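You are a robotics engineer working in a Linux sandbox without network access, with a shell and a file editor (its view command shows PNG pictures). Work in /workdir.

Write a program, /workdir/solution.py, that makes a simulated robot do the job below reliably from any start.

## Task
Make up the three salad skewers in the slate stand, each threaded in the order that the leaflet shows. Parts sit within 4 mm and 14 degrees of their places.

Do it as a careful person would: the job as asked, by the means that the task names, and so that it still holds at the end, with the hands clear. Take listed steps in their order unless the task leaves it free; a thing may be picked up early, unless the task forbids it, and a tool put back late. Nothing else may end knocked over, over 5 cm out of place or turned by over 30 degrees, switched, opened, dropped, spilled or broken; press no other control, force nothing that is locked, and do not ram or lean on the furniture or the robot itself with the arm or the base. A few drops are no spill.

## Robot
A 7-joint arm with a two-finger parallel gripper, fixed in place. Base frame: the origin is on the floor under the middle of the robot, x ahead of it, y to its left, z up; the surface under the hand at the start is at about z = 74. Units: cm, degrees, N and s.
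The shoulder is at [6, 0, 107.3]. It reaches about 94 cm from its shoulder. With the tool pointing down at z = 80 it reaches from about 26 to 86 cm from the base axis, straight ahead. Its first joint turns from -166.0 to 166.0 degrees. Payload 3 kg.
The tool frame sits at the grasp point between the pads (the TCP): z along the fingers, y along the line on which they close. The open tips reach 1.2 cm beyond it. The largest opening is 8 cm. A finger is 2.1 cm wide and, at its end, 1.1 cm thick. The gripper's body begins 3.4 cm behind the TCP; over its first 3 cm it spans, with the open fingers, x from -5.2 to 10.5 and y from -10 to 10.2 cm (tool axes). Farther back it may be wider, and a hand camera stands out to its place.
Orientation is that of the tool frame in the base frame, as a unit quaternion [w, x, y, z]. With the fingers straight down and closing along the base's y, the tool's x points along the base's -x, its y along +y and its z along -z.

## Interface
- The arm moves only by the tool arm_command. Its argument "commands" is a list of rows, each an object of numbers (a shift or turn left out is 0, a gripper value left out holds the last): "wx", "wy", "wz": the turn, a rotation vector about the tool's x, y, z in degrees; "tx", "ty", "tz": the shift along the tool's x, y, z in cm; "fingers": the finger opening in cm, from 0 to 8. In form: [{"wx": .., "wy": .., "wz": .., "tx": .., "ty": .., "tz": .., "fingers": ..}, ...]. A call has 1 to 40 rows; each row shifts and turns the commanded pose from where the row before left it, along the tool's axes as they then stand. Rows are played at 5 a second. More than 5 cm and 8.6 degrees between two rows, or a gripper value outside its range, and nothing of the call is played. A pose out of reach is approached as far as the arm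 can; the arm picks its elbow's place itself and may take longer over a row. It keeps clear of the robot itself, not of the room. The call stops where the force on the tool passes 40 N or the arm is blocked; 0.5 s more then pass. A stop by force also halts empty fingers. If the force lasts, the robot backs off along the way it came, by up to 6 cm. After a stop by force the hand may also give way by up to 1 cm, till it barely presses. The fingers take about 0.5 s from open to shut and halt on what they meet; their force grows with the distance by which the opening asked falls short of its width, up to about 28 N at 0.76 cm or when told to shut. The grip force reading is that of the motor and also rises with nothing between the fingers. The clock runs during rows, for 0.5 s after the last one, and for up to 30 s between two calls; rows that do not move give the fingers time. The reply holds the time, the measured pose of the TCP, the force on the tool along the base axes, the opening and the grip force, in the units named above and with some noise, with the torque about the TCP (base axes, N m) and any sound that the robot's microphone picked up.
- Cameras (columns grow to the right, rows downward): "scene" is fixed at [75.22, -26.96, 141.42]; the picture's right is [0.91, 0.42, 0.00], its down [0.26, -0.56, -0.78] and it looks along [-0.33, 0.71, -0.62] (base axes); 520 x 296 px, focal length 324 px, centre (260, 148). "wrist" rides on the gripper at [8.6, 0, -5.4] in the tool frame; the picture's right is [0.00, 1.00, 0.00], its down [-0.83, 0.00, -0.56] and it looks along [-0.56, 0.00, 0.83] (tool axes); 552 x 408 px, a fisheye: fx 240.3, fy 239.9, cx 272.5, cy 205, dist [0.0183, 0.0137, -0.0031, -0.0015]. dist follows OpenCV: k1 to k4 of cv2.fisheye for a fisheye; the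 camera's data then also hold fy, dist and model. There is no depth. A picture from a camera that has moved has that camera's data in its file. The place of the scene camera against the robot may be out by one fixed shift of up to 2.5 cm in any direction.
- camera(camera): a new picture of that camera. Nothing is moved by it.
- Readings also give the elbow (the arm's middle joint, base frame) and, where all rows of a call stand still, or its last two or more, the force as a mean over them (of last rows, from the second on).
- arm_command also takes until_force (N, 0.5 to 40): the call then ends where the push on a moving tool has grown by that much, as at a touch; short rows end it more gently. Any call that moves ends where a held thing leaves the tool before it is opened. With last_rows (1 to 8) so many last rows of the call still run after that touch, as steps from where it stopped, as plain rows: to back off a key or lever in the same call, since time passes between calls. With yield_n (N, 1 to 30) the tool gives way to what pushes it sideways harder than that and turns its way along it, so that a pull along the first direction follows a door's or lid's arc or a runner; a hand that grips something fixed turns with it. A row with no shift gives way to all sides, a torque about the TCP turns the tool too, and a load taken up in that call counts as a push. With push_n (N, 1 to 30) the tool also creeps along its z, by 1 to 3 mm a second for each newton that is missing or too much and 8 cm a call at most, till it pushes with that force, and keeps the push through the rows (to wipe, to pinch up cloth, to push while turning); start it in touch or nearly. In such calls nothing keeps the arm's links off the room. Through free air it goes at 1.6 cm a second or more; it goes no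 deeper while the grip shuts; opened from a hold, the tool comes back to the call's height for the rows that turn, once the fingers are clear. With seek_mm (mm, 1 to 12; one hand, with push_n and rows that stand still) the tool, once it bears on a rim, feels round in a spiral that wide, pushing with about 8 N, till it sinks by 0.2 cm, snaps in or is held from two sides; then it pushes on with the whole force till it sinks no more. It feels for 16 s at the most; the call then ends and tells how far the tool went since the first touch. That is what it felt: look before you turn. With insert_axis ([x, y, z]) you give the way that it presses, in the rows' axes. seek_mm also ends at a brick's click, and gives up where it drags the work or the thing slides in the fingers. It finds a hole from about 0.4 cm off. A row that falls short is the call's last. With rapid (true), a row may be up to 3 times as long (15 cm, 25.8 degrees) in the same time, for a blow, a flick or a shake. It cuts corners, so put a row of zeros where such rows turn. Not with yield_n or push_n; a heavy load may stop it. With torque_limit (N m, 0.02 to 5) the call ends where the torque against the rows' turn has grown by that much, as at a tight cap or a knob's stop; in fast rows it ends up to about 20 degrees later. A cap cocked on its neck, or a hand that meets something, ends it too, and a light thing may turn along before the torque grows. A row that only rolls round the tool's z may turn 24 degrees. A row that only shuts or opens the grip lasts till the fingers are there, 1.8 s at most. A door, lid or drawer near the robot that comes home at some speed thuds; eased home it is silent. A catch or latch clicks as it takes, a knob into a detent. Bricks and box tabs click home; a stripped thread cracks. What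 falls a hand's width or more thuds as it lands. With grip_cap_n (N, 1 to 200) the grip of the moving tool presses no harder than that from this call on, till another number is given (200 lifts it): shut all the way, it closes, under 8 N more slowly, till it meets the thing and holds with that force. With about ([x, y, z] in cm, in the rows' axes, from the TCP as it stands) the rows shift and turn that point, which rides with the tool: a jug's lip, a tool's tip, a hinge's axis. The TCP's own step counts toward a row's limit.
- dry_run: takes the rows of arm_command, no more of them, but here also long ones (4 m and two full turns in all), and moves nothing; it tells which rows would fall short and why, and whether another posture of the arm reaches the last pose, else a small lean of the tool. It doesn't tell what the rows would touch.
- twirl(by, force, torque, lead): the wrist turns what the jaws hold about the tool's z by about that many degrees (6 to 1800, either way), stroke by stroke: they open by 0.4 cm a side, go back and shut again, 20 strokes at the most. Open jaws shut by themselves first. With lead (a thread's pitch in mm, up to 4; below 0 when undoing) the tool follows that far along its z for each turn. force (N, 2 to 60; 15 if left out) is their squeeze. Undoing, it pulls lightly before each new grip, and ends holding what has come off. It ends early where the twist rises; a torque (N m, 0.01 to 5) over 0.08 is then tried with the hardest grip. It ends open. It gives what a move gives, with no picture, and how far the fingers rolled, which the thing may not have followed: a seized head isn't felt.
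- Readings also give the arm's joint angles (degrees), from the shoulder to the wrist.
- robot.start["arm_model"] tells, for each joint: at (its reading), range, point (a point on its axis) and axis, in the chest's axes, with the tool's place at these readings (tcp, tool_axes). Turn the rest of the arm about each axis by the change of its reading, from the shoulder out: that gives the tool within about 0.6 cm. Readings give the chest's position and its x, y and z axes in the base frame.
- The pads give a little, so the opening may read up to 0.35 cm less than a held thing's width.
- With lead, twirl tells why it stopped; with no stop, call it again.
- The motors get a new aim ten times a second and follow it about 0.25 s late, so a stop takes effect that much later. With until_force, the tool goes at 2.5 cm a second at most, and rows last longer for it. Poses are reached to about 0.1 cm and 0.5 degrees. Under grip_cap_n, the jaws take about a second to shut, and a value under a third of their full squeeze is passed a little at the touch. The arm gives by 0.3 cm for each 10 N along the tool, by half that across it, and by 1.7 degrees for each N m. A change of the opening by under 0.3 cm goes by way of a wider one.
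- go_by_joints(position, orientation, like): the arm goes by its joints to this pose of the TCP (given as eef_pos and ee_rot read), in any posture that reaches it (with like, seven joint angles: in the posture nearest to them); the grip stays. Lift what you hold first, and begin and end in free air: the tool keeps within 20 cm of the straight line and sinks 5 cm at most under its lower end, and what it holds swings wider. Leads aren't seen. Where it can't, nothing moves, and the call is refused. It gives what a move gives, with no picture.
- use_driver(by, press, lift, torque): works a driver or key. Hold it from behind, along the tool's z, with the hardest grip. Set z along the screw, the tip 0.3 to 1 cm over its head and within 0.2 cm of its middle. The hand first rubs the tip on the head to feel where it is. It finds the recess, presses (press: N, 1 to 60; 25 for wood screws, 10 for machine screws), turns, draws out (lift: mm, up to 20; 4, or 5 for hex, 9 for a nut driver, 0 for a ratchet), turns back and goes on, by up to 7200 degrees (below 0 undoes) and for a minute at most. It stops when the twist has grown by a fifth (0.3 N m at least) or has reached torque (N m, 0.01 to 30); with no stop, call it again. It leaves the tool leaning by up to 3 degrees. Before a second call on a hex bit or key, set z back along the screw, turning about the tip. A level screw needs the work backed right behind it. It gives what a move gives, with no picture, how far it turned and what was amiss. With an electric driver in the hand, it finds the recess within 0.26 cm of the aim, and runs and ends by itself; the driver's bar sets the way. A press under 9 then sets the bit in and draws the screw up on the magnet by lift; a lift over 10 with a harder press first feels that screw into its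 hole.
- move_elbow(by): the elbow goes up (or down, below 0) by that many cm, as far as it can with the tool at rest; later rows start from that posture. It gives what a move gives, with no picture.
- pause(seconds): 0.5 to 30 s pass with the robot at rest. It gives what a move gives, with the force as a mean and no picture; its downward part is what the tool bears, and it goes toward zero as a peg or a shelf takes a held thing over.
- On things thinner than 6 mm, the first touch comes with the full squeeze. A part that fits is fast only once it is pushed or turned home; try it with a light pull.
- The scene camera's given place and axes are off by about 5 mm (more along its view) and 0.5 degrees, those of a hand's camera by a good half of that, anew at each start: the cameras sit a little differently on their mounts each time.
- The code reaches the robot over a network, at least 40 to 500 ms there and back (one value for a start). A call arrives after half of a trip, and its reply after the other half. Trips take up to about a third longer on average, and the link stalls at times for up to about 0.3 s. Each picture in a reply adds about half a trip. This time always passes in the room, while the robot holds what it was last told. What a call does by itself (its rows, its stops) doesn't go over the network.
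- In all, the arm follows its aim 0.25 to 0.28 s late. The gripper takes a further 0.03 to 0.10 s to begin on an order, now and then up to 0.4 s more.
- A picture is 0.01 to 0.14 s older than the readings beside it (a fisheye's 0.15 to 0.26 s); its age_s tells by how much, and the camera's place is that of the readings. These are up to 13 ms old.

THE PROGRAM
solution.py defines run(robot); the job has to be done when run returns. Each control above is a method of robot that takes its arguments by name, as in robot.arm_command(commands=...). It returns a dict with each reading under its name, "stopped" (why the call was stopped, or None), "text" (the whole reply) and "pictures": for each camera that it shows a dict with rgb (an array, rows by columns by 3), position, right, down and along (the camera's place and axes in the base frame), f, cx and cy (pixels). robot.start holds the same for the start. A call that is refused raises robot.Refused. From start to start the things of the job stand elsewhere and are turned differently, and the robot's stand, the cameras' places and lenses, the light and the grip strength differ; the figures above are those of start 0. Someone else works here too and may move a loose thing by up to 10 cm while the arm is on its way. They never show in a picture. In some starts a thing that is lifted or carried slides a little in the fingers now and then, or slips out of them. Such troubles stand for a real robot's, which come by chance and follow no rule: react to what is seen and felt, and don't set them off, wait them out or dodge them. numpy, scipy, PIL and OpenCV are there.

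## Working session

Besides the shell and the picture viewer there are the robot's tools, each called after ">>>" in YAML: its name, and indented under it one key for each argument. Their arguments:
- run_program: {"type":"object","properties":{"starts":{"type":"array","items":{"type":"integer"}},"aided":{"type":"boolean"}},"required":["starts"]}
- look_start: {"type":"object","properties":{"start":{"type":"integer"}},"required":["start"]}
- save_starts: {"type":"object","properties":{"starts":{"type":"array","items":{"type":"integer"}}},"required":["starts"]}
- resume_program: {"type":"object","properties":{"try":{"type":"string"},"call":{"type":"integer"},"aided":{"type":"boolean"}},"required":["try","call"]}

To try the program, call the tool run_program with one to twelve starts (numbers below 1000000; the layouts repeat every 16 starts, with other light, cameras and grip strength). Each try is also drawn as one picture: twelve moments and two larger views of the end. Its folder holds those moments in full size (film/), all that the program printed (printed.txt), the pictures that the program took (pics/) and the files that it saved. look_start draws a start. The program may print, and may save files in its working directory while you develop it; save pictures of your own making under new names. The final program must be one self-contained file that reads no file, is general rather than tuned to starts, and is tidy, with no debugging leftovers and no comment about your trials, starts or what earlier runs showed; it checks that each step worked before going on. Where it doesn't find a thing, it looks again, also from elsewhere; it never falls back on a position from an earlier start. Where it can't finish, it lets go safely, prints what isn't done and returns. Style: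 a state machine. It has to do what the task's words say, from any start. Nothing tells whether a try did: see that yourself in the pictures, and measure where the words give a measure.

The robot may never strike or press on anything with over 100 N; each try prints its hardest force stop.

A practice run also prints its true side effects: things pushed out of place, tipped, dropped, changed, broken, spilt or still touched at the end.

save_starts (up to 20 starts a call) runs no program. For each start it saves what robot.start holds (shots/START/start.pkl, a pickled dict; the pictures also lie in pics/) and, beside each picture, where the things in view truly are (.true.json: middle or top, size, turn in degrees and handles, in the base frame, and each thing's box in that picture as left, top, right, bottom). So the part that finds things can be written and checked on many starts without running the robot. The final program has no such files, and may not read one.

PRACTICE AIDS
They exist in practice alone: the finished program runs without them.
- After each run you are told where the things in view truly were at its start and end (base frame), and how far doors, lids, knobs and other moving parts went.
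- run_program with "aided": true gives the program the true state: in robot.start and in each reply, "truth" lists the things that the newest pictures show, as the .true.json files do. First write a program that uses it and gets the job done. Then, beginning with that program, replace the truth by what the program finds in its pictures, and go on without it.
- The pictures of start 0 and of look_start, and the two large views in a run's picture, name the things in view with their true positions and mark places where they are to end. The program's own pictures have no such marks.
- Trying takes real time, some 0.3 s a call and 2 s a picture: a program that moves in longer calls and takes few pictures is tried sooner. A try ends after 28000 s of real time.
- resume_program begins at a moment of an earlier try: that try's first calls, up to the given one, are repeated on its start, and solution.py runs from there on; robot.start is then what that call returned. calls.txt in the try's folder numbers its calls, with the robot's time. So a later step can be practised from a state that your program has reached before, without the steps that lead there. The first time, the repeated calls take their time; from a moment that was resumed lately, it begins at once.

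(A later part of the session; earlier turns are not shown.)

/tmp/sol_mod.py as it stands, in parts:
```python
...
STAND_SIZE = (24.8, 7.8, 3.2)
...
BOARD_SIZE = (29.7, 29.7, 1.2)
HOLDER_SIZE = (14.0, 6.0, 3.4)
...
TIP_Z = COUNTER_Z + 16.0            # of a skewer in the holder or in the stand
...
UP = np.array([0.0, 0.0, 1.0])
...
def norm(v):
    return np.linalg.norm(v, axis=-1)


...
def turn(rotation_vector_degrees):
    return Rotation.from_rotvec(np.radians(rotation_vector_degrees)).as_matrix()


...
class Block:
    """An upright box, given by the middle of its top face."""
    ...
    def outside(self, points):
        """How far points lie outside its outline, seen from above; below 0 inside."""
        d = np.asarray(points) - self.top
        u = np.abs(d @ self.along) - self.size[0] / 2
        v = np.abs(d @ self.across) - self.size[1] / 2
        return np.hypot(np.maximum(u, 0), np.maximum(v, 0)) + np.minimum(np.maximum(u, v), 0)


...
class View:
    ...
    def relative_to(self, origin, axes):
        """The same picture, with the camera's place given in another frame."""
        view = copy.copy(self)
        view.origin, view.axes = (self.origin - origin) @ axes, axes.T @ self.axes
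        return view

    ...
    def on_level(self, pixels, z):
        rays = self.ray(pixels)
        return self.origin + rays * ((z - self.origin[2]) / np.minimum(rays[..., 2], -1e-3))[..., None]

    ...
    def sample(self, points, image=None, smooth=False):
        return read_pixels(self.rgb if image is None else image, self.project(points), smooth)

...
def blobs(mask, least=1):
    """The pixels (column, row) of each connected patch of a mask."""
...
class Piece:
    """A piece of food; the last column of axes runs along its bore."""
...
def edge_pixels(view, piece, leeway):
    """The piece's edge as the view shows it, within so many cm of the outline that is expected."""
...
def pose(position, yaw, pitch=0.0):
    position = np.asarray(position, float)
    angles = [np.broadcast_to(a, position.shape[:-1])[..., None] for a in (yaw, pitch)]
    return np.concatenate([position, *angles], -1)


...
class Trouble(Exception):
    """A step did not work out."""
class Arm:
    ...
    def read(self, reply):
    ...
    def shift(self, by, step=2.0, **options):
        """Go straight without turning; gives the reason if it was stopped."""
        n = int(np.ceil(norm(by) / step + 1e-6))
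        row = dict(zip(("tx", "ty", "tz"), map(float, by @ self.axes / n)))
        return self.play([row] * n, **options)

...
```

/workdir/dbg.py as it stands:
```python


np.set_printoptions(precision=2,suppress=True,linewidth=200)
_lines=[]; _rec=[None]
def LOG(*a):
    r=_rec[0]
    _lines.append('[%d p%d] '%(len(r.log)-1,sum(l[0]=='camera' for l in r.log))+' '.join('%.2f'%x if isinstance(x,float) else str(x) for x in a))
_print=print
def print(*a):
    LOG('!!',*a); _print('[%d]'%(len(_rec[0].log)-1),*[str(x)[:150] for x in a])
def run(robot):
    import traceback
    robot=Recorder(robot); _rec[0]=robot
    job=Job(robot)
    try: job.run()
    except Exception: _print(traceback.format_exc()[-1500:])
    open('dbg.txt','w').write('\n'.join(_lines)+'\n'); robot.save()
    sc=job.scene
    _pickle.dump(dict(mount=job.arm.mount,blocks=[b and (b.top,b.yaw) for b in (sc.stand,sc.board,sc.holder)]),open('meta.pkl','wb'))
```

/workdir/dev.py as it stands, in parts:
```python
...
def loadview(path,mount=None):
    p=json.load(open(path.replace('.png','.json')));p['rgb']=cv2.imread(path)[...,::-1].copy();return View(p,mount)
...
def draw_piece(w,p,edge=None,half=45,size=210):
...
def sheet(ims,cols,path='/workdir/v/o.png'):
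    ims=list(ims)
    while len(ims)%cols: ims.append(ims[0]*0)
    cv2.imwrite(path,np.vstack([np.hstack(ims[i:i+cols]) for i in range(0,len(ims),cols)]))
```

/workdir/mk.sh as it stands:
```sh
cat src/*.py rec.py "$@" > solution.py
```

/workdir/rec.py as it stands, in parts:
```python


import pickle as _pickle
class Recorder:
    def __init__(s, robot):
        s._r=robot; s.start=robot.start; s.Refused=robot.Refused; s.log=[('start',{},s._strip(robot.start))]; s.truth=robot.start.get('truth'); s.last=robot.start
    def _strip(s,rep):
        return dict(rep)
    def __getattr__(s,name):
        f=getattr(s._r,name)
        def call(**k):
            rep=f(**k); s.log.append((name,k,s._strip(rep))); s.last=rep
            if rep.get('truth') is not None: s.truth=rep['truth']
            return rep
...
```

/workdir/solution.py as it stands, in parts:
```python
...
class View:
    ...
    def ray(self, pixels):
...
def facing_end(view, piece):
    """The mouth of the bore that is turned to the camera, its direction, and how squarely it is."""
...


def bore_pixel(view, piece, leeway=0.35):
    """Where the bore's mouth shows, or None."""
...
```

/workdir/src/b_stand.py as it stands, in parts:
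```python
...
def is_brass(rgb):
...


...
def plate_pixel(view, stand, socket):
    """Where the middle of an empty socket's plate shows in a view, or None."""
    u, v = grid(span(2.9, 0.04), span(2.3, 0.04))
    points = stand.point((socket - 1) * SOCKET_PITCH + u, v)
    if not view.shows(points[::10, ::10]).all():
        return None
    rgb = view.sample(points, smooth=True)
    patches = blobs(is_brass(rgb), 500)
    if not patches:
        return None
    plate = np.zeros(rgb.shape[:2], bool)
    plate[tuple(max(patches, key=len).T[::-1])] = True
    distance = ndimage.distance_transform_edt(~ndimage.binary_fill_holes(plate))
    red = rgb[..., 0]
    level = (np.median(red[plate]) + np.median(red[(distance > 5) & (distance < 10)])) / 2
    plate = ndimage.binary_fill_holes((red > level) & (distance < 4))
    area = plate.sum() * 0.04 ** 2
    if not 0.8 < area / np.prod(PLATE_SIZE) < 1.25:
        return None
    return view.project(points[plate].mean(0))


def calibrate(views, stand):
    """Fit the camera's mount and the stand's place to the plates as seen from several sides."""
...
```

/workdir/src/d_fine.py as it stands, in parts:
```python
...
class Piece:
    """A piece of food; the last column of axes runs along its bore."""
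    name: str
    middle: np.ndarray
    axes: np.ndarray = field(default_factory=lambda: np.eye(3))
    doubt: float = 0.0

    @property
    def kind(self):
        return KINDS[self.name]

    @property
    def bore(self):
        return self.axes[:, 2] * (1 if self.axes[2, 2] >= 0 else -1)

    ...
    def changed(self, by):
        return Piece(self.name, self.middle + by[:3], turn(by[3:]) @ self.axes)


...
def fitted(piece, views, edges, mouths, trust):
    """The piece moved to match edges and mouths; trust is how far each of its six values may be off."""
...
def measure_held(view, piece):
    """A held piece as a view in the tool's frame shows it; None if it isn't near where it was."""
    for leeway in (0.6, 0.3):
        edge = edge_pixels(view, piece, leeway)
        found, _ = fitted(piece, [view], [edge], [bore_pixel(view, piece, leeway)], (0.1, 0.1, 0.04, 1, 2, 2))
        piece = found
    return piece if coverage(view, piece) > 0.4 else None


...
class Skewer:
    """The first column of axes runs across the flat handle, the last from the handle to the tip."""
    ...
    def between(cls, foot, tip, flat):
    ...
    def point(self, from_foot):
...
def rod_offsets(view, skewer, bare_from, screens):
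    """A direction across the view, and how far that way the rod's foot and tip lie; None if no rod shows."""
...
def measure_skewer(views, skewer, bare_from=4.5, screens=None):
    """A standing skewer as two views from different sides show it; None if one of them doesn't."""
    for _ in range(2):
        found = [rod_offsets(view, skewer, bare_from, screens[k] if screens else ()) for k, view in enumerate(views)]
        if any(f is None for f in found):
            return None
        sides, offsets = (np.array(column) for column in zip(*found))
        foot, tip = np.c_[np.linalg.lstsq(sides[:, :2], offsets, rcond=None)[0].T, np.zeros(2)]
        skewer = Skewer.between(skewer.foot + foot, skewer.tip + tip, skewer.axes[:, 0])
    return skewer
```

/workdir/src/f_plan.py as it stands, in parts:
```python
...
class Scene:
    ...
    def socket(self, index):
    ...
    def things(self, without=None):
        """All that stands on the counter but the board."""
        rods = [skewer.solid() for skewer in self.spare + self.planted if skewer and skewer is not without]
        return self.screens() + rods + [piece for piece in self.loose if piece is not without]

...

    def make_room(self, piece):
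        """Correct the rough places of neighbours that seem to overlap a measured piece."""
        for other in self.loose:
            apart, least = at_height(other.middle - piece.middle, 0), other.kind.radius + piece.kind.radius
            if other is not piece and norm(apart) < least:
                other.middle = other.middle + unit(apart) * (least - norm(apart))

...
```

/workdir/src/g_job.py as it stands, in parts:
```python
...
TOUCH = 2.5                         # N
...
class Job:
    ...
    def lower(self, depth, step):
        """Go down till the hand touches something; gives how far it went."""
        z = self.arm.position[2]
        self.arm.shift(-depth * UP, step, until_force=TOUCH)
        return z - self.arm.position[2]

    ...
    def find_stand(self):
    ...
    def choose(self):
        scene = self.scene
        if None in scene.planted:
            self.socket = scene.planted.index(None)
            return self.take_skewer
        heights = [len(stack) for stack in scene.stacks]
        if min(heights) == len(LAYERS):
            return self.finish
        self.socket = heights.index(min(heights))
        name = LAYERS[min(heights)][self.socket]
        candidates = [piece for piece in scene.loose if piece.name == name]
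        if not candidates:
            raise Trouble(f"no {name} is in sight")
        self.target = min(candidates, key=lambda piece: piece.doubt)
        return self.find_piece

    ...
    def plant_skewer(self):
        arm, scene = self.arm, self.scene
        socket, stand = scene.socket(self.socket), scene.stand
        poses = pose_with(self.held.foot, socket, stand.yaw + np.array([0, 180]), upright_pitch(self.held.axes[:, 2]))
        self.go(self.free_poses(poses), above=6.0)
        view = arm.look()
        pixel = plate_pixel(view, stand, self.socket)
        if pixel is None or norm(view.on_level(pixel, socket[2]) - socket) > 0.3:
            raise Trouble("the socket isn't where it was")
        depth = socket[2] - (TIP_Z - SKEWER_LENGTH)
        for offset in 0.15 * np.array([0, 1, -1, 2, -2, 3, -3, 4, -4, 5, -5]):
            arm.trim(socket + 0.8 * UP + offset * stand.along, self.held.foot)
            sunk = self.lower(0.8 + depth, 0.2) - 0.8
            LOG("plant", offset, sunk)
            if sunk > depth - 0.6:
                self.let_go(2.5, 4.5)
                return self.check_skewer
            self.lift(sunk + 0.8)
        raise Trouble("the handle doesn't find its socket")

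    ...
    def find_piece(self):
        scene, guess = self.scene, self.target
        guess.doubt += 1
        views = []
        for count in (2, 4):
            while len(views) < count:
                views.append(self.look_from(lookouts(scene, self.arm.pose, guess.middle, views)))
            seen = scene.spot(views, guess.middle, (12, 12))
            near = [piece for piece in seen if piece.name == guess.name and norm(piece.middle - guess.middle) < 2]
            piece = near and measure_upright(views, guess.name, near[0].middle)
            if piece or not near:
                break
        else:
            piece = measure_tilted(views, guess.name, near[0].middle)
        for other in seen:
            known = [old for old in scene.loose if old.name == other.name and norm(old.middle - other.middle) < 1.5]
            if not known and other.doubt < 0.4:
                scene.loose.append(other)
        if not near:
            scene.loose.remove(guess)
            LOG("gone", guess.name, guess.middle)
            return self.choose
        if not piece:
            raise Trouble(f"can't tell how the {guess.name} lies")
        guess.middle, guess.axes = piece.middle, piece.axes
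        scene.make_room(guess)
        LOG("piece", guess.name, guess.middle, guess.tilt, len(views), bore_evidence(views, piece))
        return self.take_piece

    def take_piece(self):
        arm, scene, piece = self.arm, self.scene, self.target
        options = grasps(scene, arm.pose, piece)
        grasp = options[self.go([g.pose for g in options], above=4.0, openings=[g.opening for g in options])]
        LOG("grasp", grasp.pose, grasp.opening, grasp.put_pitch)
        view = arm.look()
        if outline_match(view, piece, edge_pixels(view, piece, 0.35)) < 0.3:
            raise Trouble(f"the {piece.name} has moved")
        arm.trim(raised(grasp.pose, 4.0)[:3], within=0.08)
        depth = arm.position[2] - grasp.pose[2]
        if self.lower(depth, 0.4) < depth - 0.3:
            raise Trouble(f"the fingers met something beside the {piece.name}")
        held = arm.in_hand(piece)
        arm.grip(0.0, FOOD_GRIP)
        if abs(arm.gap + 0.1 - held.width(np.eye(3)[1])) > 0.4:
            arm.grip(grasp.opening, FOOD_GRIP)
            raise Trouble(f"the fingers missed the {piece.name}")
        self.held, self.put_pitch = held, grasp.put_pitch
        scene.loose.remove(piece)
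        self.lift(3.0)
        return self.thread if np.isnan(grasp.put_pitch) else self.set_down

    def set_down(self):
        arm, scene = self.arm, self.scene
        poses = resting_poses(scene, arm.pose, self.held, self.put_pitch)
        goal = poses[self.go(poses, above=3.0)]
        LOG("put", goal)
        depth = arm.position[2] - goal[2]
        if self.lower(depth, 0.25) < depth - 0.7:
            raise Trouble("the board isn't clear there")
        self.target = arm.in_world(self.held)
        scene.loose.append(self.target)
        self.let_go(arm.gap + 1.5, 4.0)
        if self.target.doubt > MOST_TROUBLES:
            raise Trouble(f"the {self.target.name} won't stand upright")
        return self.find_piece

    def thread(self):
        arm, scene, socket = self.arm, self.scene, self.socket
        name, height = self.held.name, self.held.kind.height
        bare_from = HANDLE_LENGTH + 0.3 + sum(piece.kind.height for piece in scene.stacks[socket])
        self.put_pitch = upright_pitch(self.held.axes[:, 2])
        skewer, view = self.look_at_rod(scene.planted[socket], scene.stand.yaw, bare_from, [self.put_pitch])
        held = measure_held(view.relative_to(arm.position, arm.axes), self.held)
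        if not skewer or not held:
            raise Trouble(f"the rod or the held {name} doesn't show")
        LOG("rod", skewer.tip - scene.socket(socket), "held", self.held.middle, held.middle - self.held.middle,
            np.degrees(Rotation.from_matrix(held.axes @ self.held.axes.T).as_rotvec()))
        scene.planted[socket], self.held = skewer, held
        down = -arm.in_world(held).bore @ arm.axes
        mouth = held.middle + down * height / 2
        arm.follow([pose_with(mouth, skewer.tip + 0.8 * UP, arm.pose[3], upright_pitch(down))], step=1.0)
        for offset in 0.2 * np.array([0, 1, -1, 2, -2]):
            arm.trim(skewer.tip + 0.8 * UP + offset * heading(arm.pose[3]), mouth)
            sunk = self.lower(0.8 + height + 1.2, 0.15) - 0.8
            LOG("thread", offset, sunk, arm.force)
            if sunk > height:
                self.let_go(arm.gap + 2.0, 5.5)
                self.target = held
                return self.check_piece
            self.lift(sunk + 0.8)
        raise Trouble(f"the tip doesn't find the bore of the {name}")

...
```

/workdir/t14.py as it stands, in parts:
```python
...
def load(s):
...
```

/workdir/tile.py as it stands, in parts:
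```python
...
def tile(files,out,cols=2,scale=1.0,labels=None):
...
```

View /workdir/runs/013_start0/film.png

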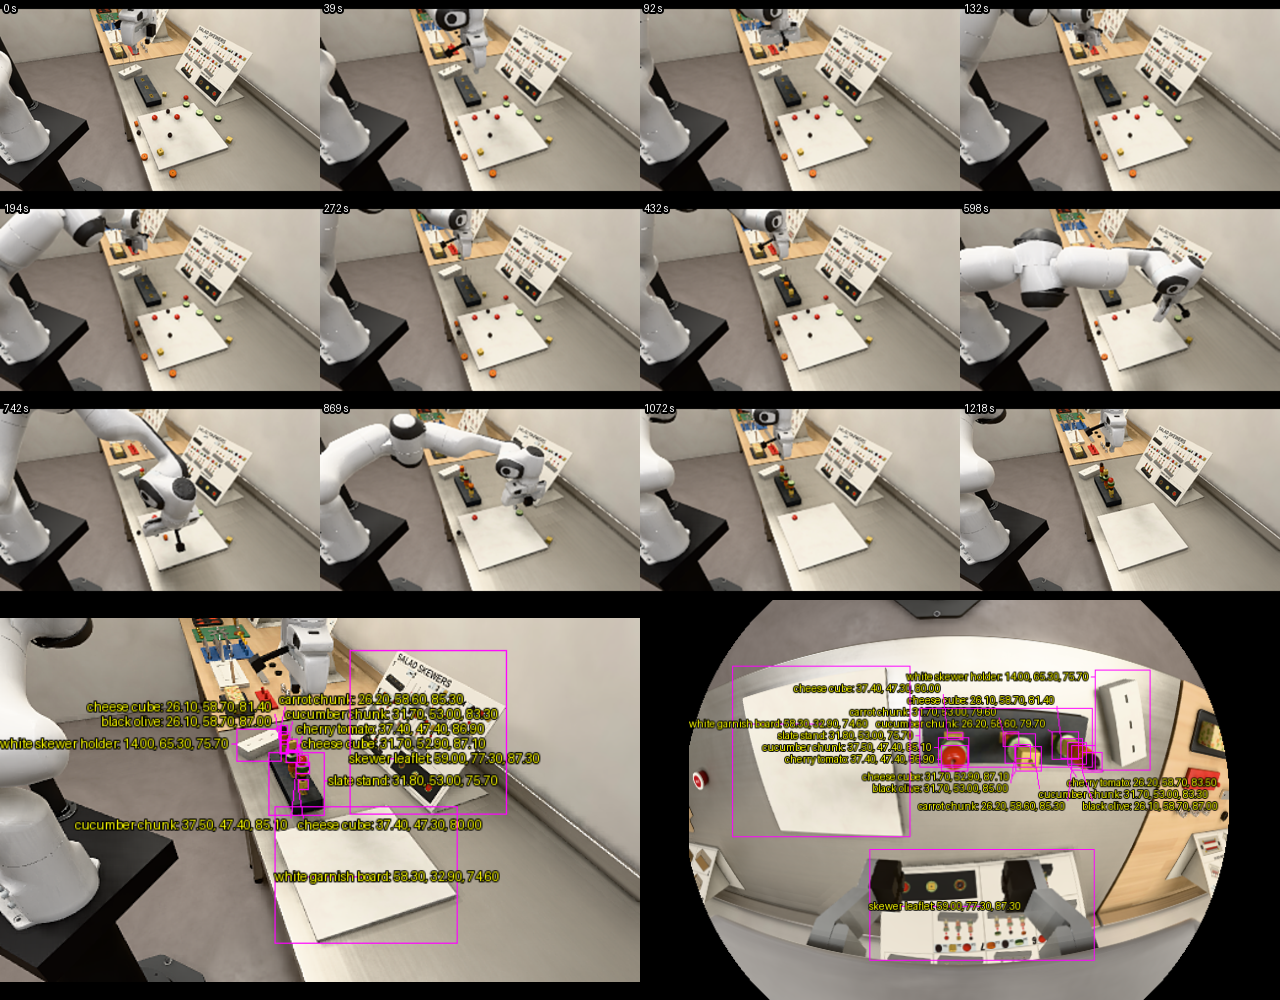

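```bash
cd /workdir && cat >> dev.py <<'EOF'
import re
class Run:
    def __init__(s,d):
        if not os.path.isdir(d): d=sorted(glob.glob(f'/workdir/runs/{d}'))[-1]
        s.d=d; s.L=pickle.load(open(d+'/log.pkl','rb')); m=pickle.load(open(d+'/meta.pkl','rb')); s.mount=m['mount']
        s.stand,s.board,s.holder=[b and Block(*b,z) for b,z in zip(m['blocks'],(STAND_SIZE,BOARD_SIZE,HOLDER_SIZE))]
        idx=[i for i,l in enumerate(s.L) if l[0]=='start' or l[0]=='camera' and l[1]['camera']=='wrist']
        s.files=dict(zip(idx,sorted(glob.glob(d+'/pics/*_wrist.png'))))
        s.lines=[(int(re.match(r'\[(\d+)',l).group(1)),l.split('] ',1)[1].strip()) for l in open(d+'/dbg.txt') if l.startswith('[')]
    def reading(s,i):
        while 'eef_pos' not in s.L[i][2]: i-=1
        return s.L[i][2]
    def arm(s,i):
        a=Arm.__new__(Arm); a.read(s.reading(i)); return a
    def pic(s,i,back=0):
        return [k for k in s.files if k<=i][-1-back]
    def view(s,i,back=0):
        k=s.pic(i,back); v=loadview(s.files[k],s.mount); v.gap=s.reading(k)['finger_gap']; return v
    def truth(s,i):
        while not s.L[i][2].get('truth'): i-=1
        return s.L[i][2]['truth']
    def near(s,i,name,p):
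        T=[t for t in s.truth(i) if name in t['name']]
        return min(T,key=lambda t:norm(np.array(t['centre'])-p)) if T else None
def nums(t): return np.array([float(x) for x in re.findall(r'-?\d+\.\d*|nan',t)])
EOF
cat > t16.py <<'EOF'
from dev import *
R=Run(sys.argv[1]); E=[]
for i,l in R.lines:
    if l.startswith('piece'):
        name=l.split()[1]; p=nums(l)[:3]; t=R.near(i,name,p); E.append(p-t['centre'])
off=np.median(E,0); print('offset',off,np.std(E,0),R.mount,R.stand)
ims=[]
for i,l in R.lines:
    if l.startswith('piece'): name=l.split()[1]
    if l.startswith('rod'):
        x=nums(l); a=R.arm(i); t=R.near(i,name,a.position); c=(np.array(t['centre'])+off*[1,1,0]-a.position)@a.axes
        k=R.near(i,'skewer',a.position)
        print(name,'true-prior',c-x[3:6],'meas-prior',x[6:9],t['tilt'],k and k['tilt'])
        v=R.view(i).relative_to(a.position,a.axes); p=Piece(name,x[3:6]+[0,-.12,0],a.axes.T@turn(t['yaw']*UP))
        ims.append(draw_piece(v,p,edge_pixels(v,p,.3),half=55,size=250))
sheet(ims,5)
tile([R.files[R.pic(i)] for i,l in R.lines if 'socket' in l or l.startswith('plant 0.00')][4:10],'v/p.png',3,0.8)
EOF
python3 t16.py 013_start0
```

```text
offset [ 0.11 -0.08 -0.11] [0.29 3.77 0.26] [ 0.17  0.31  0.2  -0.15 -0.02  0.04] Block(top=array([31.91, 52.93, 77.32]), yaw=np.float64(-45.11081048024087), size=(24.8, 7.8, 3.2))
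cucumber true-prior [-0.1  -0.13 -0.13] meas-prior [-0.29 -0.11  0.06] 0 0
carrot true-prior [-0.14 -0.11 -0.1 ] meas-prior [-0.45 -0.09  0.2 ] 0 0
cheese true-prior [-0.11 -0.18 -0.13] meas-prior [-0.24 -0.11 -0.01] 0 0
cheese true-prior [-0.12 -0.16 -0.24] meas-prior [-0.32 -0.12 -0.  ] 0 0
tomato true-prior [  3.66 -22.89  18.04] meas-prior [-0.16 -0.1   0.02] 0 0
olive true-prior [-0.2  -0.12 -0.08] meas-prior [-0.03 -0.11 -0.02] 0 0
tomato true-prior [ 0.09 -0.16 -0.1 ] meas-prior [ 0.12 -0.11  0.01] 0 0
cucumber true-prior [-0.08 -0.15 -0.16] meas-prior [-0.24 -0.12  0.03] 0 0
carrot true-prior [-0.14 -0.14  0.03] meas-prior [-0.43 -0.14  0.37] 1 0
carrot true-prior [-0.1  -0.16 -0.21] meas-prior [-0.28 -0.15  0.02] 180 0
olive true-prior [-0.16 -0.12 -0.12] meas-prior [ 0.04 -0.13 -0.1 ] 0 0
cucumber true-prior [ 1.03  7.72 10.63] meas-prior [-0.09 -0.14  0.18] 0 0
olive true-prior [-0.04 -0.13 -0.09] meas-prior [ 0.1  -0.13 -0.02] 0 0
cheese true-prior [-0.16 -0.1  -0.21] meas-prior [-0.39 -0.13  0.05] 179 0
tomato true-prior [-0.1  -0.18 -0.13] meas-prior [-0.06 -0.13 -0.06] 0 0
```

View /workdir/v/o.png

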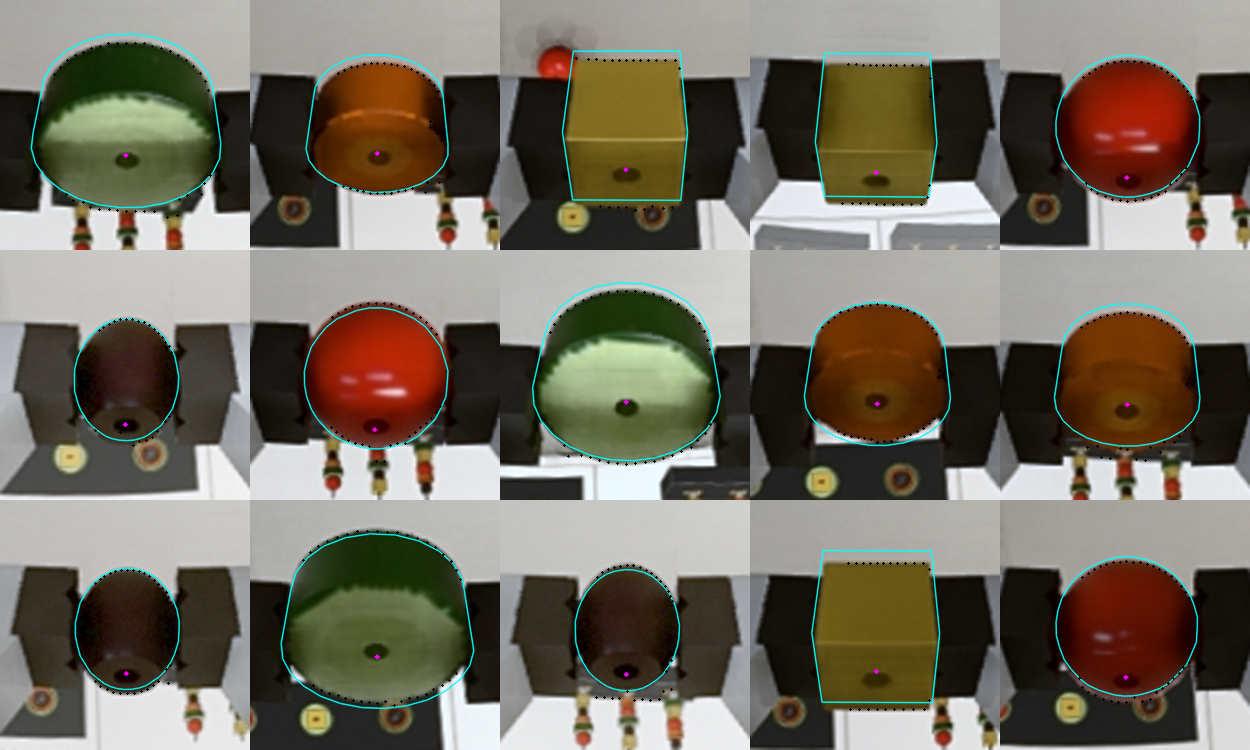

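View /workdir/v/p.png

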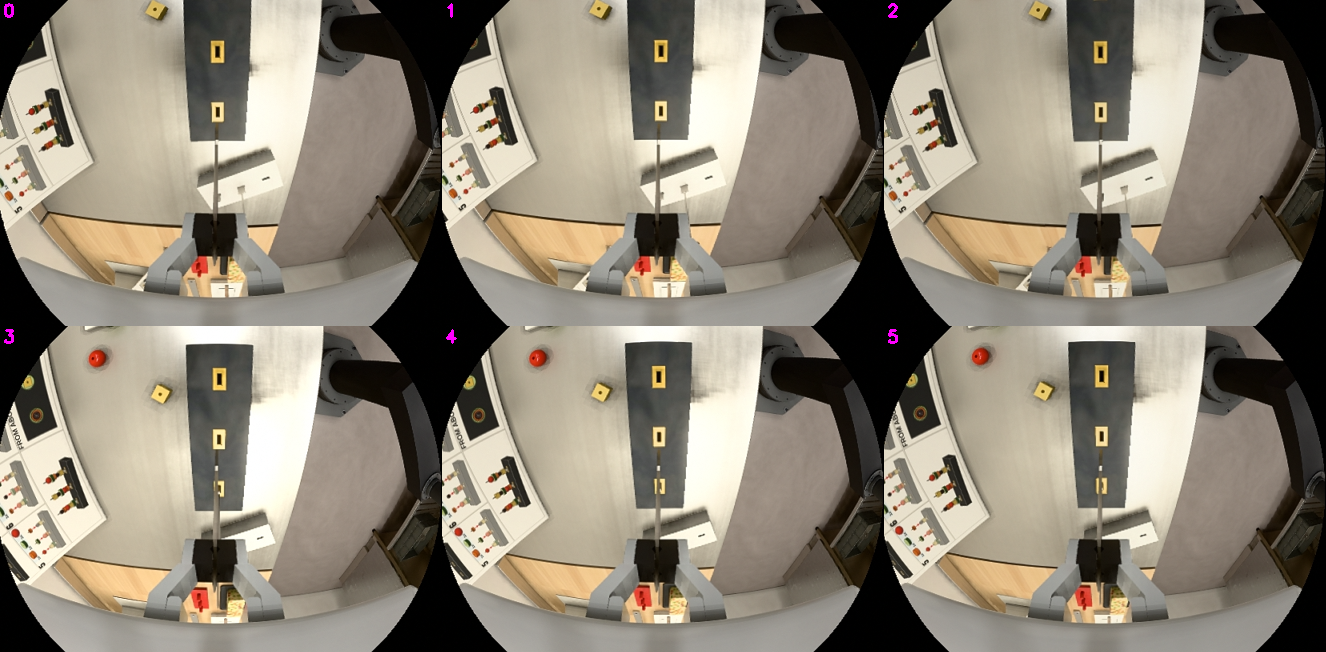

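```bash
cd /workdir && cat > t17.py <<'EOF'
from dev import *
R=Run(sys.argv[1])
for i,l in R.lines:
    if l.startswith('grasp'):
        g=nums(l)[:5]
        k=next((k for k in range(i,i+12) if R.L[k][1].get('grip_cap_n')),None)
        if k is None: print('none',R.L[i+2][2]['text'][:300]); continue
        a0,a1=R.arm(k-1),R.arm(k)
        print(k,'before-goal',(a0.pose-g),'after-before(tool)',(a1.position-a0.position)@a0.axes,a1.pose[3:]-a0.pose[3:],a1.force,a1.gap)
print(R.L[278][2]['text'], R.L[278][1]['commands'][0])
EOF
python3 t17.py 013_start0; sed -n 270,282p runs/013_start0/calls.txt | cut -c1-200
```

```text
188 before-goal [-0.01 -0.07  0.06 -0.22  0.02] after-before(tool) [-0.01  0.01 -0.01] [0. 0.] [-0.6  0.6 -0.3] 3.25
222 before-goal [-0.03 -0.01 -0.04  0.31 -0.14] after-before(tool) [ 0.01 -0.   -0.02] [0.   0.03] [-0.1  0.   0.9] 2.35
250 before-goal [ 0.14  0.03  0.06 -0.16  0.18] after-before(tool) [-0.01  0.01 -0.  ] [0. 0.] [-0.7 -0.6 -0.6] 1.92
none clock: 398.7
eef_pos: [78.84, 36.2, 76.26]
ee_rot: [0.205, -0.581, 0.772, 0.158]
wrist_force: [0.2, -1.0, 0.2]
torque: [-0.03, 0.02, 0.01]
finger_gap: 3.2
grip_force: 0.0
joint angles: [-1.9, 76.9, 41.1, 63.4, -22.1, 33.3, -51.6]
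elbow: [38.28, 4.4, 108.57]
joints allow a turn about the tool's z of:
290 before-goal [-0.07  0.07  0.01  0.12  0.  ] after-before(tool) [ 0.02  0.01 -0.02] [0. 0.] [-0.1  0.1  0.5] 1.95
325 before-goal [-0.13 -0.01  0.07 -0.23 -0.39] after-before(tool) [ 0.05 -0.01 -0.04] [-0.11  0.  ] [-0.1 -0.6 -0.2] 2.48
352 before-goal [ 0.02  0.02  0.   -0.23  0.44] after-before(tool) [0. 0. 0.] [ 0.01 -0.06] [0.5 0.4 0.3] 1.83
384 before-goal [ 0.01 -0.03  0.04  0.04 -0.04] after-before(tool) [-0.01 -0.01 -0.01] [-0.  0.] [0.6 0.3 0.8] 2.48
412 before-goal [ 0.16 -0.11  0.15  0.04 -0.13] after-before(tool) [-0.    0.    0.01] [0.   0.11] [-0.2 -0.1 -0.6] 3.23
440 before-goal [-0.07  0.07  0.06 -0.11 -0.16] after-before(tool) [0. 0. 0.] [0. 0.] [0.3 0.1 0. ] 2.32
471 before-goal [-0.08  0.03  0.07  0.05  0.2 ] after-before(tool) [-0.    0.01 -0.01] [0. 0.] [ 0.1  0.2 -0.3] 2.33
494 before-goal [-0.1  -0.03 -0.13 -0.08  0.12] after-before(tool) [-0.    0.01 -0.01] [0. 0.] [-0.4  0.6  0.1] 2.33
515 before-goal [ 0.05  0.09 -0.06  0.4  -0.01] after-before(tool) [-0.02  0.06 -0.01] [-0. -0.] [-0.7 -0.2  0.2] 2.33
539 before-goal [ 0.13 -0.02 -0.04  0.02 -0.18] after-before(tool) [-0.01  0.01 -0.01] [0. 0.] [ 0.1 -1.2 -0.7] 1.82
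565 before-goal [-0.04  0.07 -0.03  0.15  0.04] after-before(tool) [ 0.   -0.   -0.02] [-0.01  0.06] [-0.8 -0.4  0.1] 3.23
681 before-goal [-0.05  0.07  0.04  0.19 -0.26] after-before(tool) [ 0.01 -0.01 -0.02] [ 0. -0.] [-0.1  0.2  0.3] 1.83
715 before-goal [ 0.11 -0.01  0.05  0.27 -0.4 ] after-before(tool) [0.08 0.12 0.01] [0. 0.] [-0.3 -1.3 -0.1] 1.94
735 before-goal [-0.01  0.   -0.1  -0.19  0.04] after-before(tool) [ 0.02  0.01 -0.02] [-0. -0.] [0.2 0.1 0.9] 1.95
765 before-goal [ 0.1  -0.06  0.1  -0.08 -0.02] after-before(tool) [-0.01  0.01 -0.02] [-0.    0.11] [ 0.1 -0.8  0.4] 2.48
clock: 398.7
eef_pos: [78.84, 36.2, 76.26]
ee_rot: [0.205, -0.581, 0.772, 0.158]
wrist_force: [0.2, -1.0, 0.2]
torque: [-0.03, 0.02, 0.01]
finger_gap: 3.2
grip_force: 0.0
joint angles: [-1.9, 76.9, 41.1, 63.4, -22.1, 33.3, -51.6]
elbow: [38.28, 4.4, 108.57]
joints allow a turn about the tool's z of: [200.0, -170.0]
chest position: [0.01, -0.02, 107.29]
chest axes: [[1.0, 0.0, 0.0], [0.0, 1.0, 0.0], [0.0, 0.0, 1.0]]
stopped in row 11: the force on the tool changed by as much as was asked; the commanded pose now lies on the row's line, as far along as the tool got {'tx': 0.18385735000314246, 'ty': -0.0015469024305110087, 'tz': 0.3194294561313751}
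270 387.6 s arm_command
271 387.7 s camera
272 388.1 s dry_run
273 390.8 s arm_command
274 390.9 s camera
275 393.0 s dry_run
276 395.3 s arm_command
277 395.5 s camera
278 398.7 s arm_command
279 400.6 s arm_command
280 400.8 s dry_run
281 405.9 s arm_command
282 406.1 s camera
```

```bash
cd /workdir && for d in runs/012_* runs/013_* runs/010_*; do echo $d $(stat -c %y $d/solution.py | cut -c12-19) $(stat -c %y $d/pics/$(ls $d/pics | head -1) | cut -c12-19) $(stat -c %y $d/film.png | cut -c12-19) $(ls $d/pics | wc -l); done
cat > t18.py <<'EOF'
from dev import *
R=Run(sys.argv[1]); E=[]
for i,l in R.lines:
    if l.startswith('piece'):
        name=l.split()[1]; p=nums(l)[:3]; t=R.near(i,name,p); E.append(p-t['centre'])
off=np.median(E,0)
def mouth_x(v,p,lee=.35):
    uv=bore_pixel(v,p,lee)
    if uv is None: return np.full(3,np.nan)
    m,n,f=facing_end(v,p); r=v.ray(uv); return v.origin+r*((m-v.origin)@n)/(r@n)-m
for i,l in R.lines:
    if l.startswith('piece'): name=l.split()[1]; w=nums(l)[:3]; t=R.near(i,name,w); e=w-off-t['centre']
    if l.startswith('grasp'):
        a=R.arm(i); v=R.view(i+1); hov=mouth_x(v,Piece(name,w))@a.axes; e=e@a.axes
    if l.startswith('rod'):
        x=nums(l); a=R.arm(i); t=R.near(i,name,a.position); c=(np.array(t['centre'])+off-a.position)@a.axes
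        v=R.view(i).relative_to(a.position,a.axes); p=Piece(name,x[3:6],a.axes.T@turn(t['yaw']*UP))
        print('%-8s'%name,'err',-e,'hover',hov[:2],'true-prior',c-x[3:6],'dot',mouth_x(v,p)[:2])
EOF
python3 t18.py 013_start0
```

```text
runs/012_start10 09:06:30 00:00:00 00:00:00 94
runs/012_start14 09:06:55 00:00:00 00:00:00 94
runs/012_start15 09:06:30 00:00:00 00:00:00 90
runs/012_start2 09:06:53 00:00:00 00:00:00 94
runs/012_start3 09:06:55 00:00:00 00:00:00 94
runs/012_start5 09:06:30 00:00:00 00:00:00 94
runs/012_start8 09:06:30 00:00:00 00:00:00 94
runs/013_start0 09:52:05 00:00:00 00:00:00 360
runs/010_start10 08:44:31 00:00:00 00:00:00 34
runs/010_start11 08:44:07 00:00:00 00:00:00 34
runs/010_start12 08:43:42 00:00:00 00:00:00 34
runs/010_start13 08:44:30 00:00:00 00:00:00 34
runs/010_start14 08:43:43 00:00:00 00:00:00 34
runs/010_start15 08:43:43 00:00:00 00:00:00 34
runs/010_start4 08:44:06 00:00:00 00:00:00 34
runs/010_start5 08:44:05 00:00:00 00:00:00 34
runs/010_start6 08:44:32 00:00:00 00:00:00 34
runs/010_start7 08:43:42 00:00:00 00:00:00 34
runs/010_start8 08:44:06 00:00:00 00:00:00 34
runs/010_start9 08:44:32 00:00:00 00:00:00 34
cucumber err [ 0.01 -0.05 -0.01] hover [0.08 0.05] true-prior [-0.11 -0.13 -0.02] dot [-0.17 -0.1 ]
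carrot   err [-0.02 -0.    0.03] hover [-0.02 -0.01] true-prior [-0.15 -0.11  0.01] dot [-0.13 -0.07]
cheese   err [ 0.05 -0.06  0.  ] hover [0.06 0.03] true-prior [-0.12 -0.18 -0.02] dot [-0.17 -0.11]
cheese   err [ 0.07 -0.05 -0.05] hover [-0.03 -0.02] true-prior [-0.12 -0.16 -0.13] dot [-0.33 -0.11]
tomato   err [12.98 10.96  0.14] hover [ 0.   -0.02] true-prior [  3.65 -22.89  18.15] dot [-0.12 -0.08]
olive    err [-0.01 -0.    0.09] hover [ 0.05 -0.01] true-prior [-0.2  -0.12  0.03] dot [-0.04 -0.1 ]
tomato   err [-0.02 -0.03  0.07] hover [-0.08 -0.03] true-prior [ 0.08 -0.16  0.01] dot [ 0.08 -0.09]
cucumber err [ 0.03 -0.01 -0.03] hover [-0.04  0.  ] true-prior [-0.1  -0.15 -0.05] dot [-0.16 -0.12]
carrot   err [ 0.05 -0.    0.05] hover [-0.03 -0.02] true-prior [-0.15 -0.14  0.14] dot [ 0.06 -0.11]
carrot   err [ 0.02  0.03 -0.01] hover [-0.02 -0.04] true-prior [-0.11 -0.16 -0.1 ] dot [-0.19 -0.14]
olive    err [-0.04 -0.02  0.08] hover [-0.02 -0.04] true-prior [-0.17 -0.12 -0.01] dot [-0.09 -0.11]
cucumber err [-0.    0.06  0.04] hover [0.02 0.04] true-prior [ 1.02  7.72 10.74] dot [ 0.15 -0.14]
olive    err [-0.07 -0.06  0.09] hover [-0.03 -0.03] true-prior [-0.05 -0.13  0.02] dot [ 0.08 -0.12]
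cheese   err [ 0.    0.04 -0.02] hover [0.01 0.  ] true-prior [-0.17 -0.1  -0.1 ] dot [-0.26 -0.12]
tomato   err [0.02 0.02 0.05] hover [0.02 0.02] true-prior [-0.11 -0.18 -0.02] dot [-0.13 -0.11]
```

```bash
cd /workdir && cat > t19.py <<'EOF'
from dev import *
R=Run(sys.argv[1]); F=[]
for a in sys.argv[4:]:
    i,n=map(int,a.split(':')) if ':' in a else (int(a),1)
    F+=[R.pic(i,b) for b in range(n)][::-1]
tile([R.files[k] for k in F],'v/o.png',int(sys.argv[2]),float(sys.argv[3]),F)
EOF
python3 t19.py 013_start0 4 0.62 593:4 642:4 676:2 600:2
```

```text
(no output)
```

View /workdir/v/o.png

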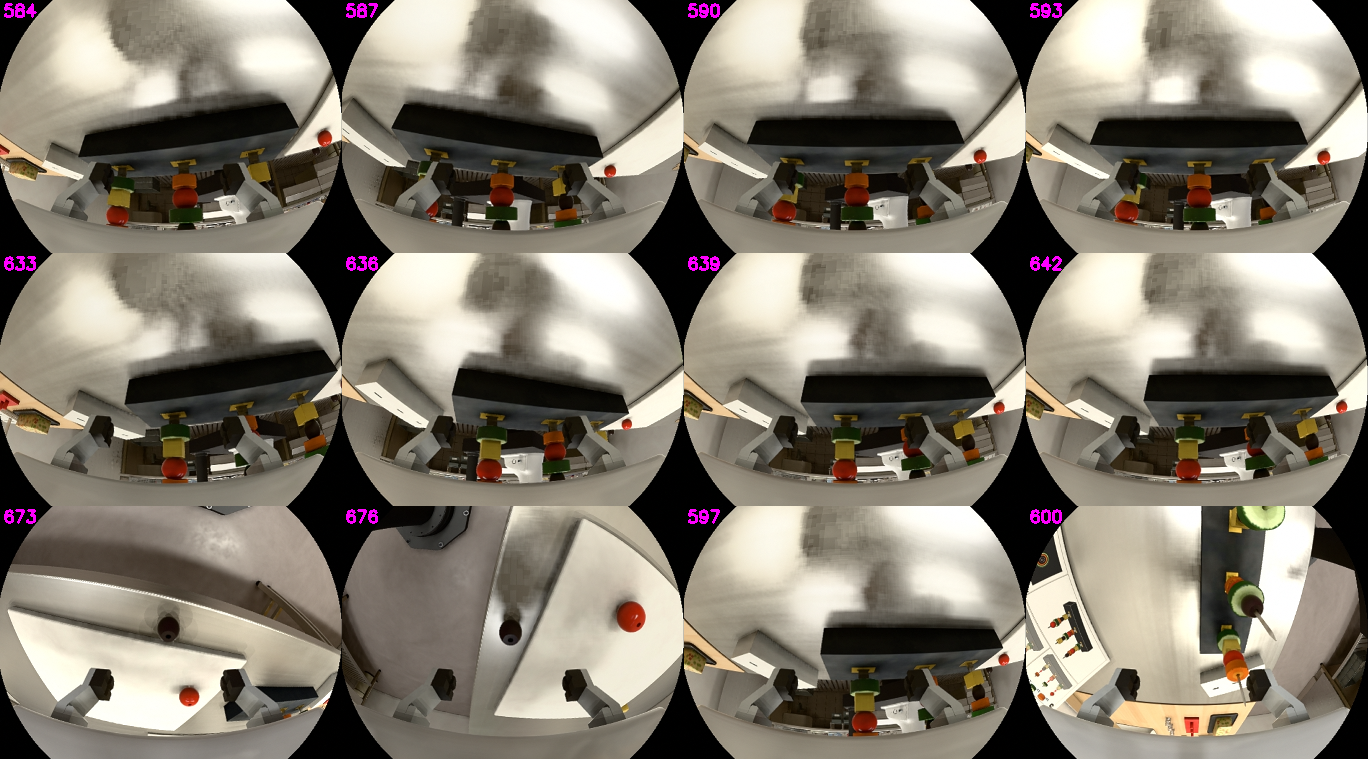

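```bash
cd /workdir && python3 - <<'EOF'
p='src/b_stand.py'; s=open(p).read()
s=s.replace('''    rgb = view.sample(points, smooth=True)
    patches = blobs(is_brass(rgb), 500)
    if not patches:
        return None
    plate = np.zeros(rgb.shape[:2], bool)
''','''    red = view.sample(points, smooth=True)[..., 0]
    patches = blobs(red > np.percentile(red, (50, 93)).mean(), 500)
    if not patches:
        return None
    plate = np.zeros(red.shape, bool)
''').replace("    red = rgb[..., 0]\n","")
open(p,'w').write(s)
p='src/d_fine.py'; s=open(p).read()
s=s.replace("    doubt: float = 0.0\n","    doubt: float = 0.0              # that it is there at all, from 0 to 1\n    tries: int = 0\n")
s=s.replace('''        found, _ = fitted(piece, [view], [edge], [bore_pixel(view, piece, leeway)], (0.1, 0.1, 0.04, 1, 2, 2))
        piece = found
''','''        piece, _ = fitted(piece, [view], [edge], [bore_pixel(view, piece, leeway)], (0.3, 0.3, 0.002, 1, 2, 2))
''')
s+='''

def measure_held_skewer(view, skewer):
    """A held skewer as a view in the tool's frame shows it; None if it doesn't."""
    found = rod_offsets(view, skewer, 0.5, ())
    if not found:
        return None
    side, (foot, tip) = found
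    return Skewer.between(skewer.foot + foot * side, skewer.tip + tip * side, skewer.axes[:, 0])
'''
open(p,'w').write(s)
p='src/f_plan.py'; s=open(p).read()
s=s.replace("[piece for piece in self.loose if piece is not without]","[piece for piece in self.loose if piece.doubt < 0.42 and piece is not without]")
s=s.replace('''    def make_room(self''','''    def note(self, seen):
        """Add pieces that a close look shows for the first time; the stand's reflection looks like an olive."""
        for piece in seen:
            known = any(old.name == piece.name and norm(old.middle - piece.middle) < 1.5 for old in self.loose)
            mirrored = piece.name == "olive" and min(self.stand.outside(piece.middle), self.holder.outside(piece.middle)) < 4
            if piece.doubt < 0.4 and not known and not mirrored:
                self.loose.append(replace(piece, tries=1))

    def make_room(self''')
open(p,'w').write(s)
p='src/g_job.py'; s=open(p).read()
a=s.index("        for other in seen:"); b=s.index("        if not near:")
s=s[:a]+"        scene.note(seen)\n"+s[b:]
s=s.replace("guess.doubt += 1","guess.tries += 1").replace("key=lambda piece: piece.doubt)","key=lambda piece: piece.doubt + 0.2 * piece.tries)").replace("self.target.doubt > MOST","self.target.tries > MOST")
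s=s.replace("guess.middle, guess.axes = piece.middle, piece.axes","guess.middle, guess.axes, guess.doubt = piece.middle, piece.axes, 0.0")
s=s.replace('''        self.arm.shift(-depth * UP, step, until_force=TOUCH)
''','''        for _ in range(2):
            rest = self.arm.position[2] - (z - depth)
            if rest < 0.2 or not self.arm.shift(-rest * UP, step, until_force=TOUCH):
                break
''')
s=s.replace('''        depth = socket[2] - (TIP_Z''','''        held = measure_held_skewer(view.relative_to(arm.position, arm.axes), self.held)
        if not held:
            raise Trouble("the held skewer doesn't show")
        LOG("skewer", self.held.foot, held.foot - self.held.foot, held.tip - self.held.tip)
        self.held = held
        depth = socket[2] - (TIP_Z''')
s=s.replace("for offset in 0.2 * np.array([0, 1, -1, 2, -2]):","for offset in 0.17 * np.array([0, 1, -1, 0, 2, -2]):")
s=s.replace("self.held, self.put_pitch = held, grasp.put_pitch","self.held, self.put_pitch = held, grasp.put_pitch")
open(p,'w').write(s)
p='src/d_fine.py'; s=open(p).read()
s=s.replace("return Piece(self.name, self.middle + by[:3], turn(by[3:]) @ self.axes)","return replace(self, middle=self.middle + by[:3], axes=turn(by[3:]) @ self.axes)")
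open(p,'w').write(s)
p='dbg.py'; s=open(p).read()
s=s.replace("_print('[%d]'%(len(_rec[0].log)-1),*[str(x)[:150] for x in a])","_n[0]+=1\n    if _n[0]<=3 or a[0]=='stacks': _print('[%d]'%(len(_rec[0].log)-1),*[str(x)[:90] if a[0]!='stacks' or x=='stacks' else [len(y) for y in x] for x in a],_n[0] if a[0]=='stacks' else '')").replace("_lines=[];","_n=[0]; _lines=[];")
open(p,'w').write(s)
EOF
cat > t20.py <<'EOF'
from dev import *
D=pickle.load(open('cache.pkl','rb'))
for s in range(16):
    V=[loadview(f) for f in D[s]['files']]; st=find_stand(V[1],77.3); m,b=calibrate(V[1:7],st)
    print(s,np.abs(m-D[s]['mount']).max().round(3),(b.top-D[s]['top']),sum(plate_pixel(v,b,k) is not None for v in V[1:7] for k in range(3)),end=' | ')
R=Run('013_start0')
for i in (67,70,73,76,79,82,85,110,113,116):
    v=R.view(i); a=R.arm(i); k=0 if i<100 else 1; uv=plate_pixel(v,R.stand,k); p=R.stand.point((k-1)*8)
    sk=Skewer.between(np.array([0,0,13.5]),np.array([0,0,-1.5]),np.array([1.,0,0])); h=measure_held_skewer(v.relative_to(a.position,a.axes),sk)
    print(uv is not None and v.on_level(uv,p[2])-p, h and (h.foot,h.tip))
for i,l in R.lines:
    if l.startswith('piece'): name=l.split()[1]
    if l.startswith('rod'):
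        x=nums(l); a=R.arm(i); t=R.near(i,name,a.position); c=(np.array(t['centre'])+[.11,-.08,-.11]-a.position)@a.axes
        p=Piece(name,x[3:6],a.axes.T@turn(t['yaw']*UP)); h=measure_held(R.view(i).relative_to(a.position,a.axes),p); print(name,h.middle-c,np.degrees(Rotation.from_matrix(h.axes @ p.axes.T).as_rotvec()))
EOF
python3 t20.py; sh mk.sh dbg.py
```

```text
0 0.037 [ 0.   -0.   -0.01] 18 | 1 0.015 [-0. -0. -0.] 18 | 2 0.017 [0.   0.   0.01] 18 | 3 0.043 [ 0. -0.  0.] 18 | 4 0.031 [-0. -0. -0.] 18 | 5 0.038 [ 0.  0. -0.] 18 | 6 0.028 [ 0.    0.   -0.01] 18 | 7 0.081 [-0. -0. -0.] 18 | 8 0.04 [ 0.  0. -0.] 18 | 9 0.025 [ 0.    0.   -0.01] 17 | 10 0.023 [-0.  0. -0.] 18 | 11 0.033 [ 0.   -0.    0.01] 18 | 12 0.028 [0.   0.   0.02] 17 | 13 0.024 [-0.  0. -0.] 17 | 14 0.047 [-0.  0. -0.] 18 | 15 0.066 [-0.   -0.    0.02] 18 | [-0.04  0.02  0.  ] (array([ 0.  , -0.02, 13.5 ]), array([-0.  ,  0.01, -1.5 ]))
[ 0.   -0.05  0.  ] (array([ 0.  , -0.03, 13.5 ]), array([-0.  ,  0.01, -1.5 ]))
[-0.04 -0.03  0.  ] (array([ 0.  , -0.04, 13.5 ]), array([-0.  ,  0.01, -1.5 ]))
[-0.03 -0.03  0.  ] (array([ 0.  , -0.03, 13.5 ]), array([-0.  ,  0.01, -1.5 ]))
[-0.05 -0.02  0.  ] (array([ 0.  , -0.02, 13.5 ]), array([-0.  ,  0.01, -1.5 ]))
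[0.01 0.   0.  ] (array([ 0.  , -0.09, 13.5 ]), array([-0.  ,  0.01, -1.5 ]))
[ 0.   -0.03  0.  ] (array([ 0.  , -0.02, 13.5 ]), array([-0.  ,  0.02, -1.5 ]))
[ 0.04 -0.03  0.  ] (array([ 0.  , -0.02, 13.5 ]), array([-0.  ,  0.03, -1.5 ]))
[ 0.03 -0.02  0.  ] (array([ 0.  , -0.04, 13.5 ]), array([-0. ,  0. , -1.5]))
[-0.   -0.01  0.  ] (array([ 0.  , -0.03, 13.5 ]), array([ 0.  , -0.05, -1.5 ]))
cucumber [-0.1   0.02  0.02] [0.54 0.55 0.21]
carrot [-0.03  0.02 -0.01] [0.49 4.99 0.19]
cheese [-0.13  0.06  0.02] [ 0.27 -2.47 -0.23]
cheese [-0.22  0.04  0.13] [0.1  0.19 0.86]
tomato [ -3.79  22.79 -18.15] [ 1.13 -0.06 -0.01]
olive [ 0.16  0.02 -0.03] [0.38 0.31 0.15]
tomato [ 0.05  0.05 -0.01] [1.07 1.79 0.2 ]
cucumber [-0.09  0.03  0.05] [ 0.16  1.22 -0.13]
carrot [ 0.16 -0.03 -0.14] [ 4.73  8.34 -0.  ]
carrot [-0.14  0.01  0.1 ] [ 0.12 -0.93  0.61]
olive [ 0.08 -0.    0.01] [ 0.69  1.7  -0.25]
cucumber [ -0.9   -7.86 -10.74] [0.04 3.42 0.52]
olive [ 0.14  0.01 -0.02] [0.54 0.55 0.22]
cheese [-0.15 -0.03  0.1 ] [ 0.5  -0.52  0.13]
tomato [-0.02  0.06  0.02] [ 0.6   0.71 -0.01]
```

```bash
cd /workdir && sed -i 's/(0.3, 0.3, 0.002, 1, 2, 2)/(0.3, 0.3, 0.002, 0.2, 1, 2)/' src/d_fine.py && sh mk.sh dbg.py
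```

```text
(no output)
```

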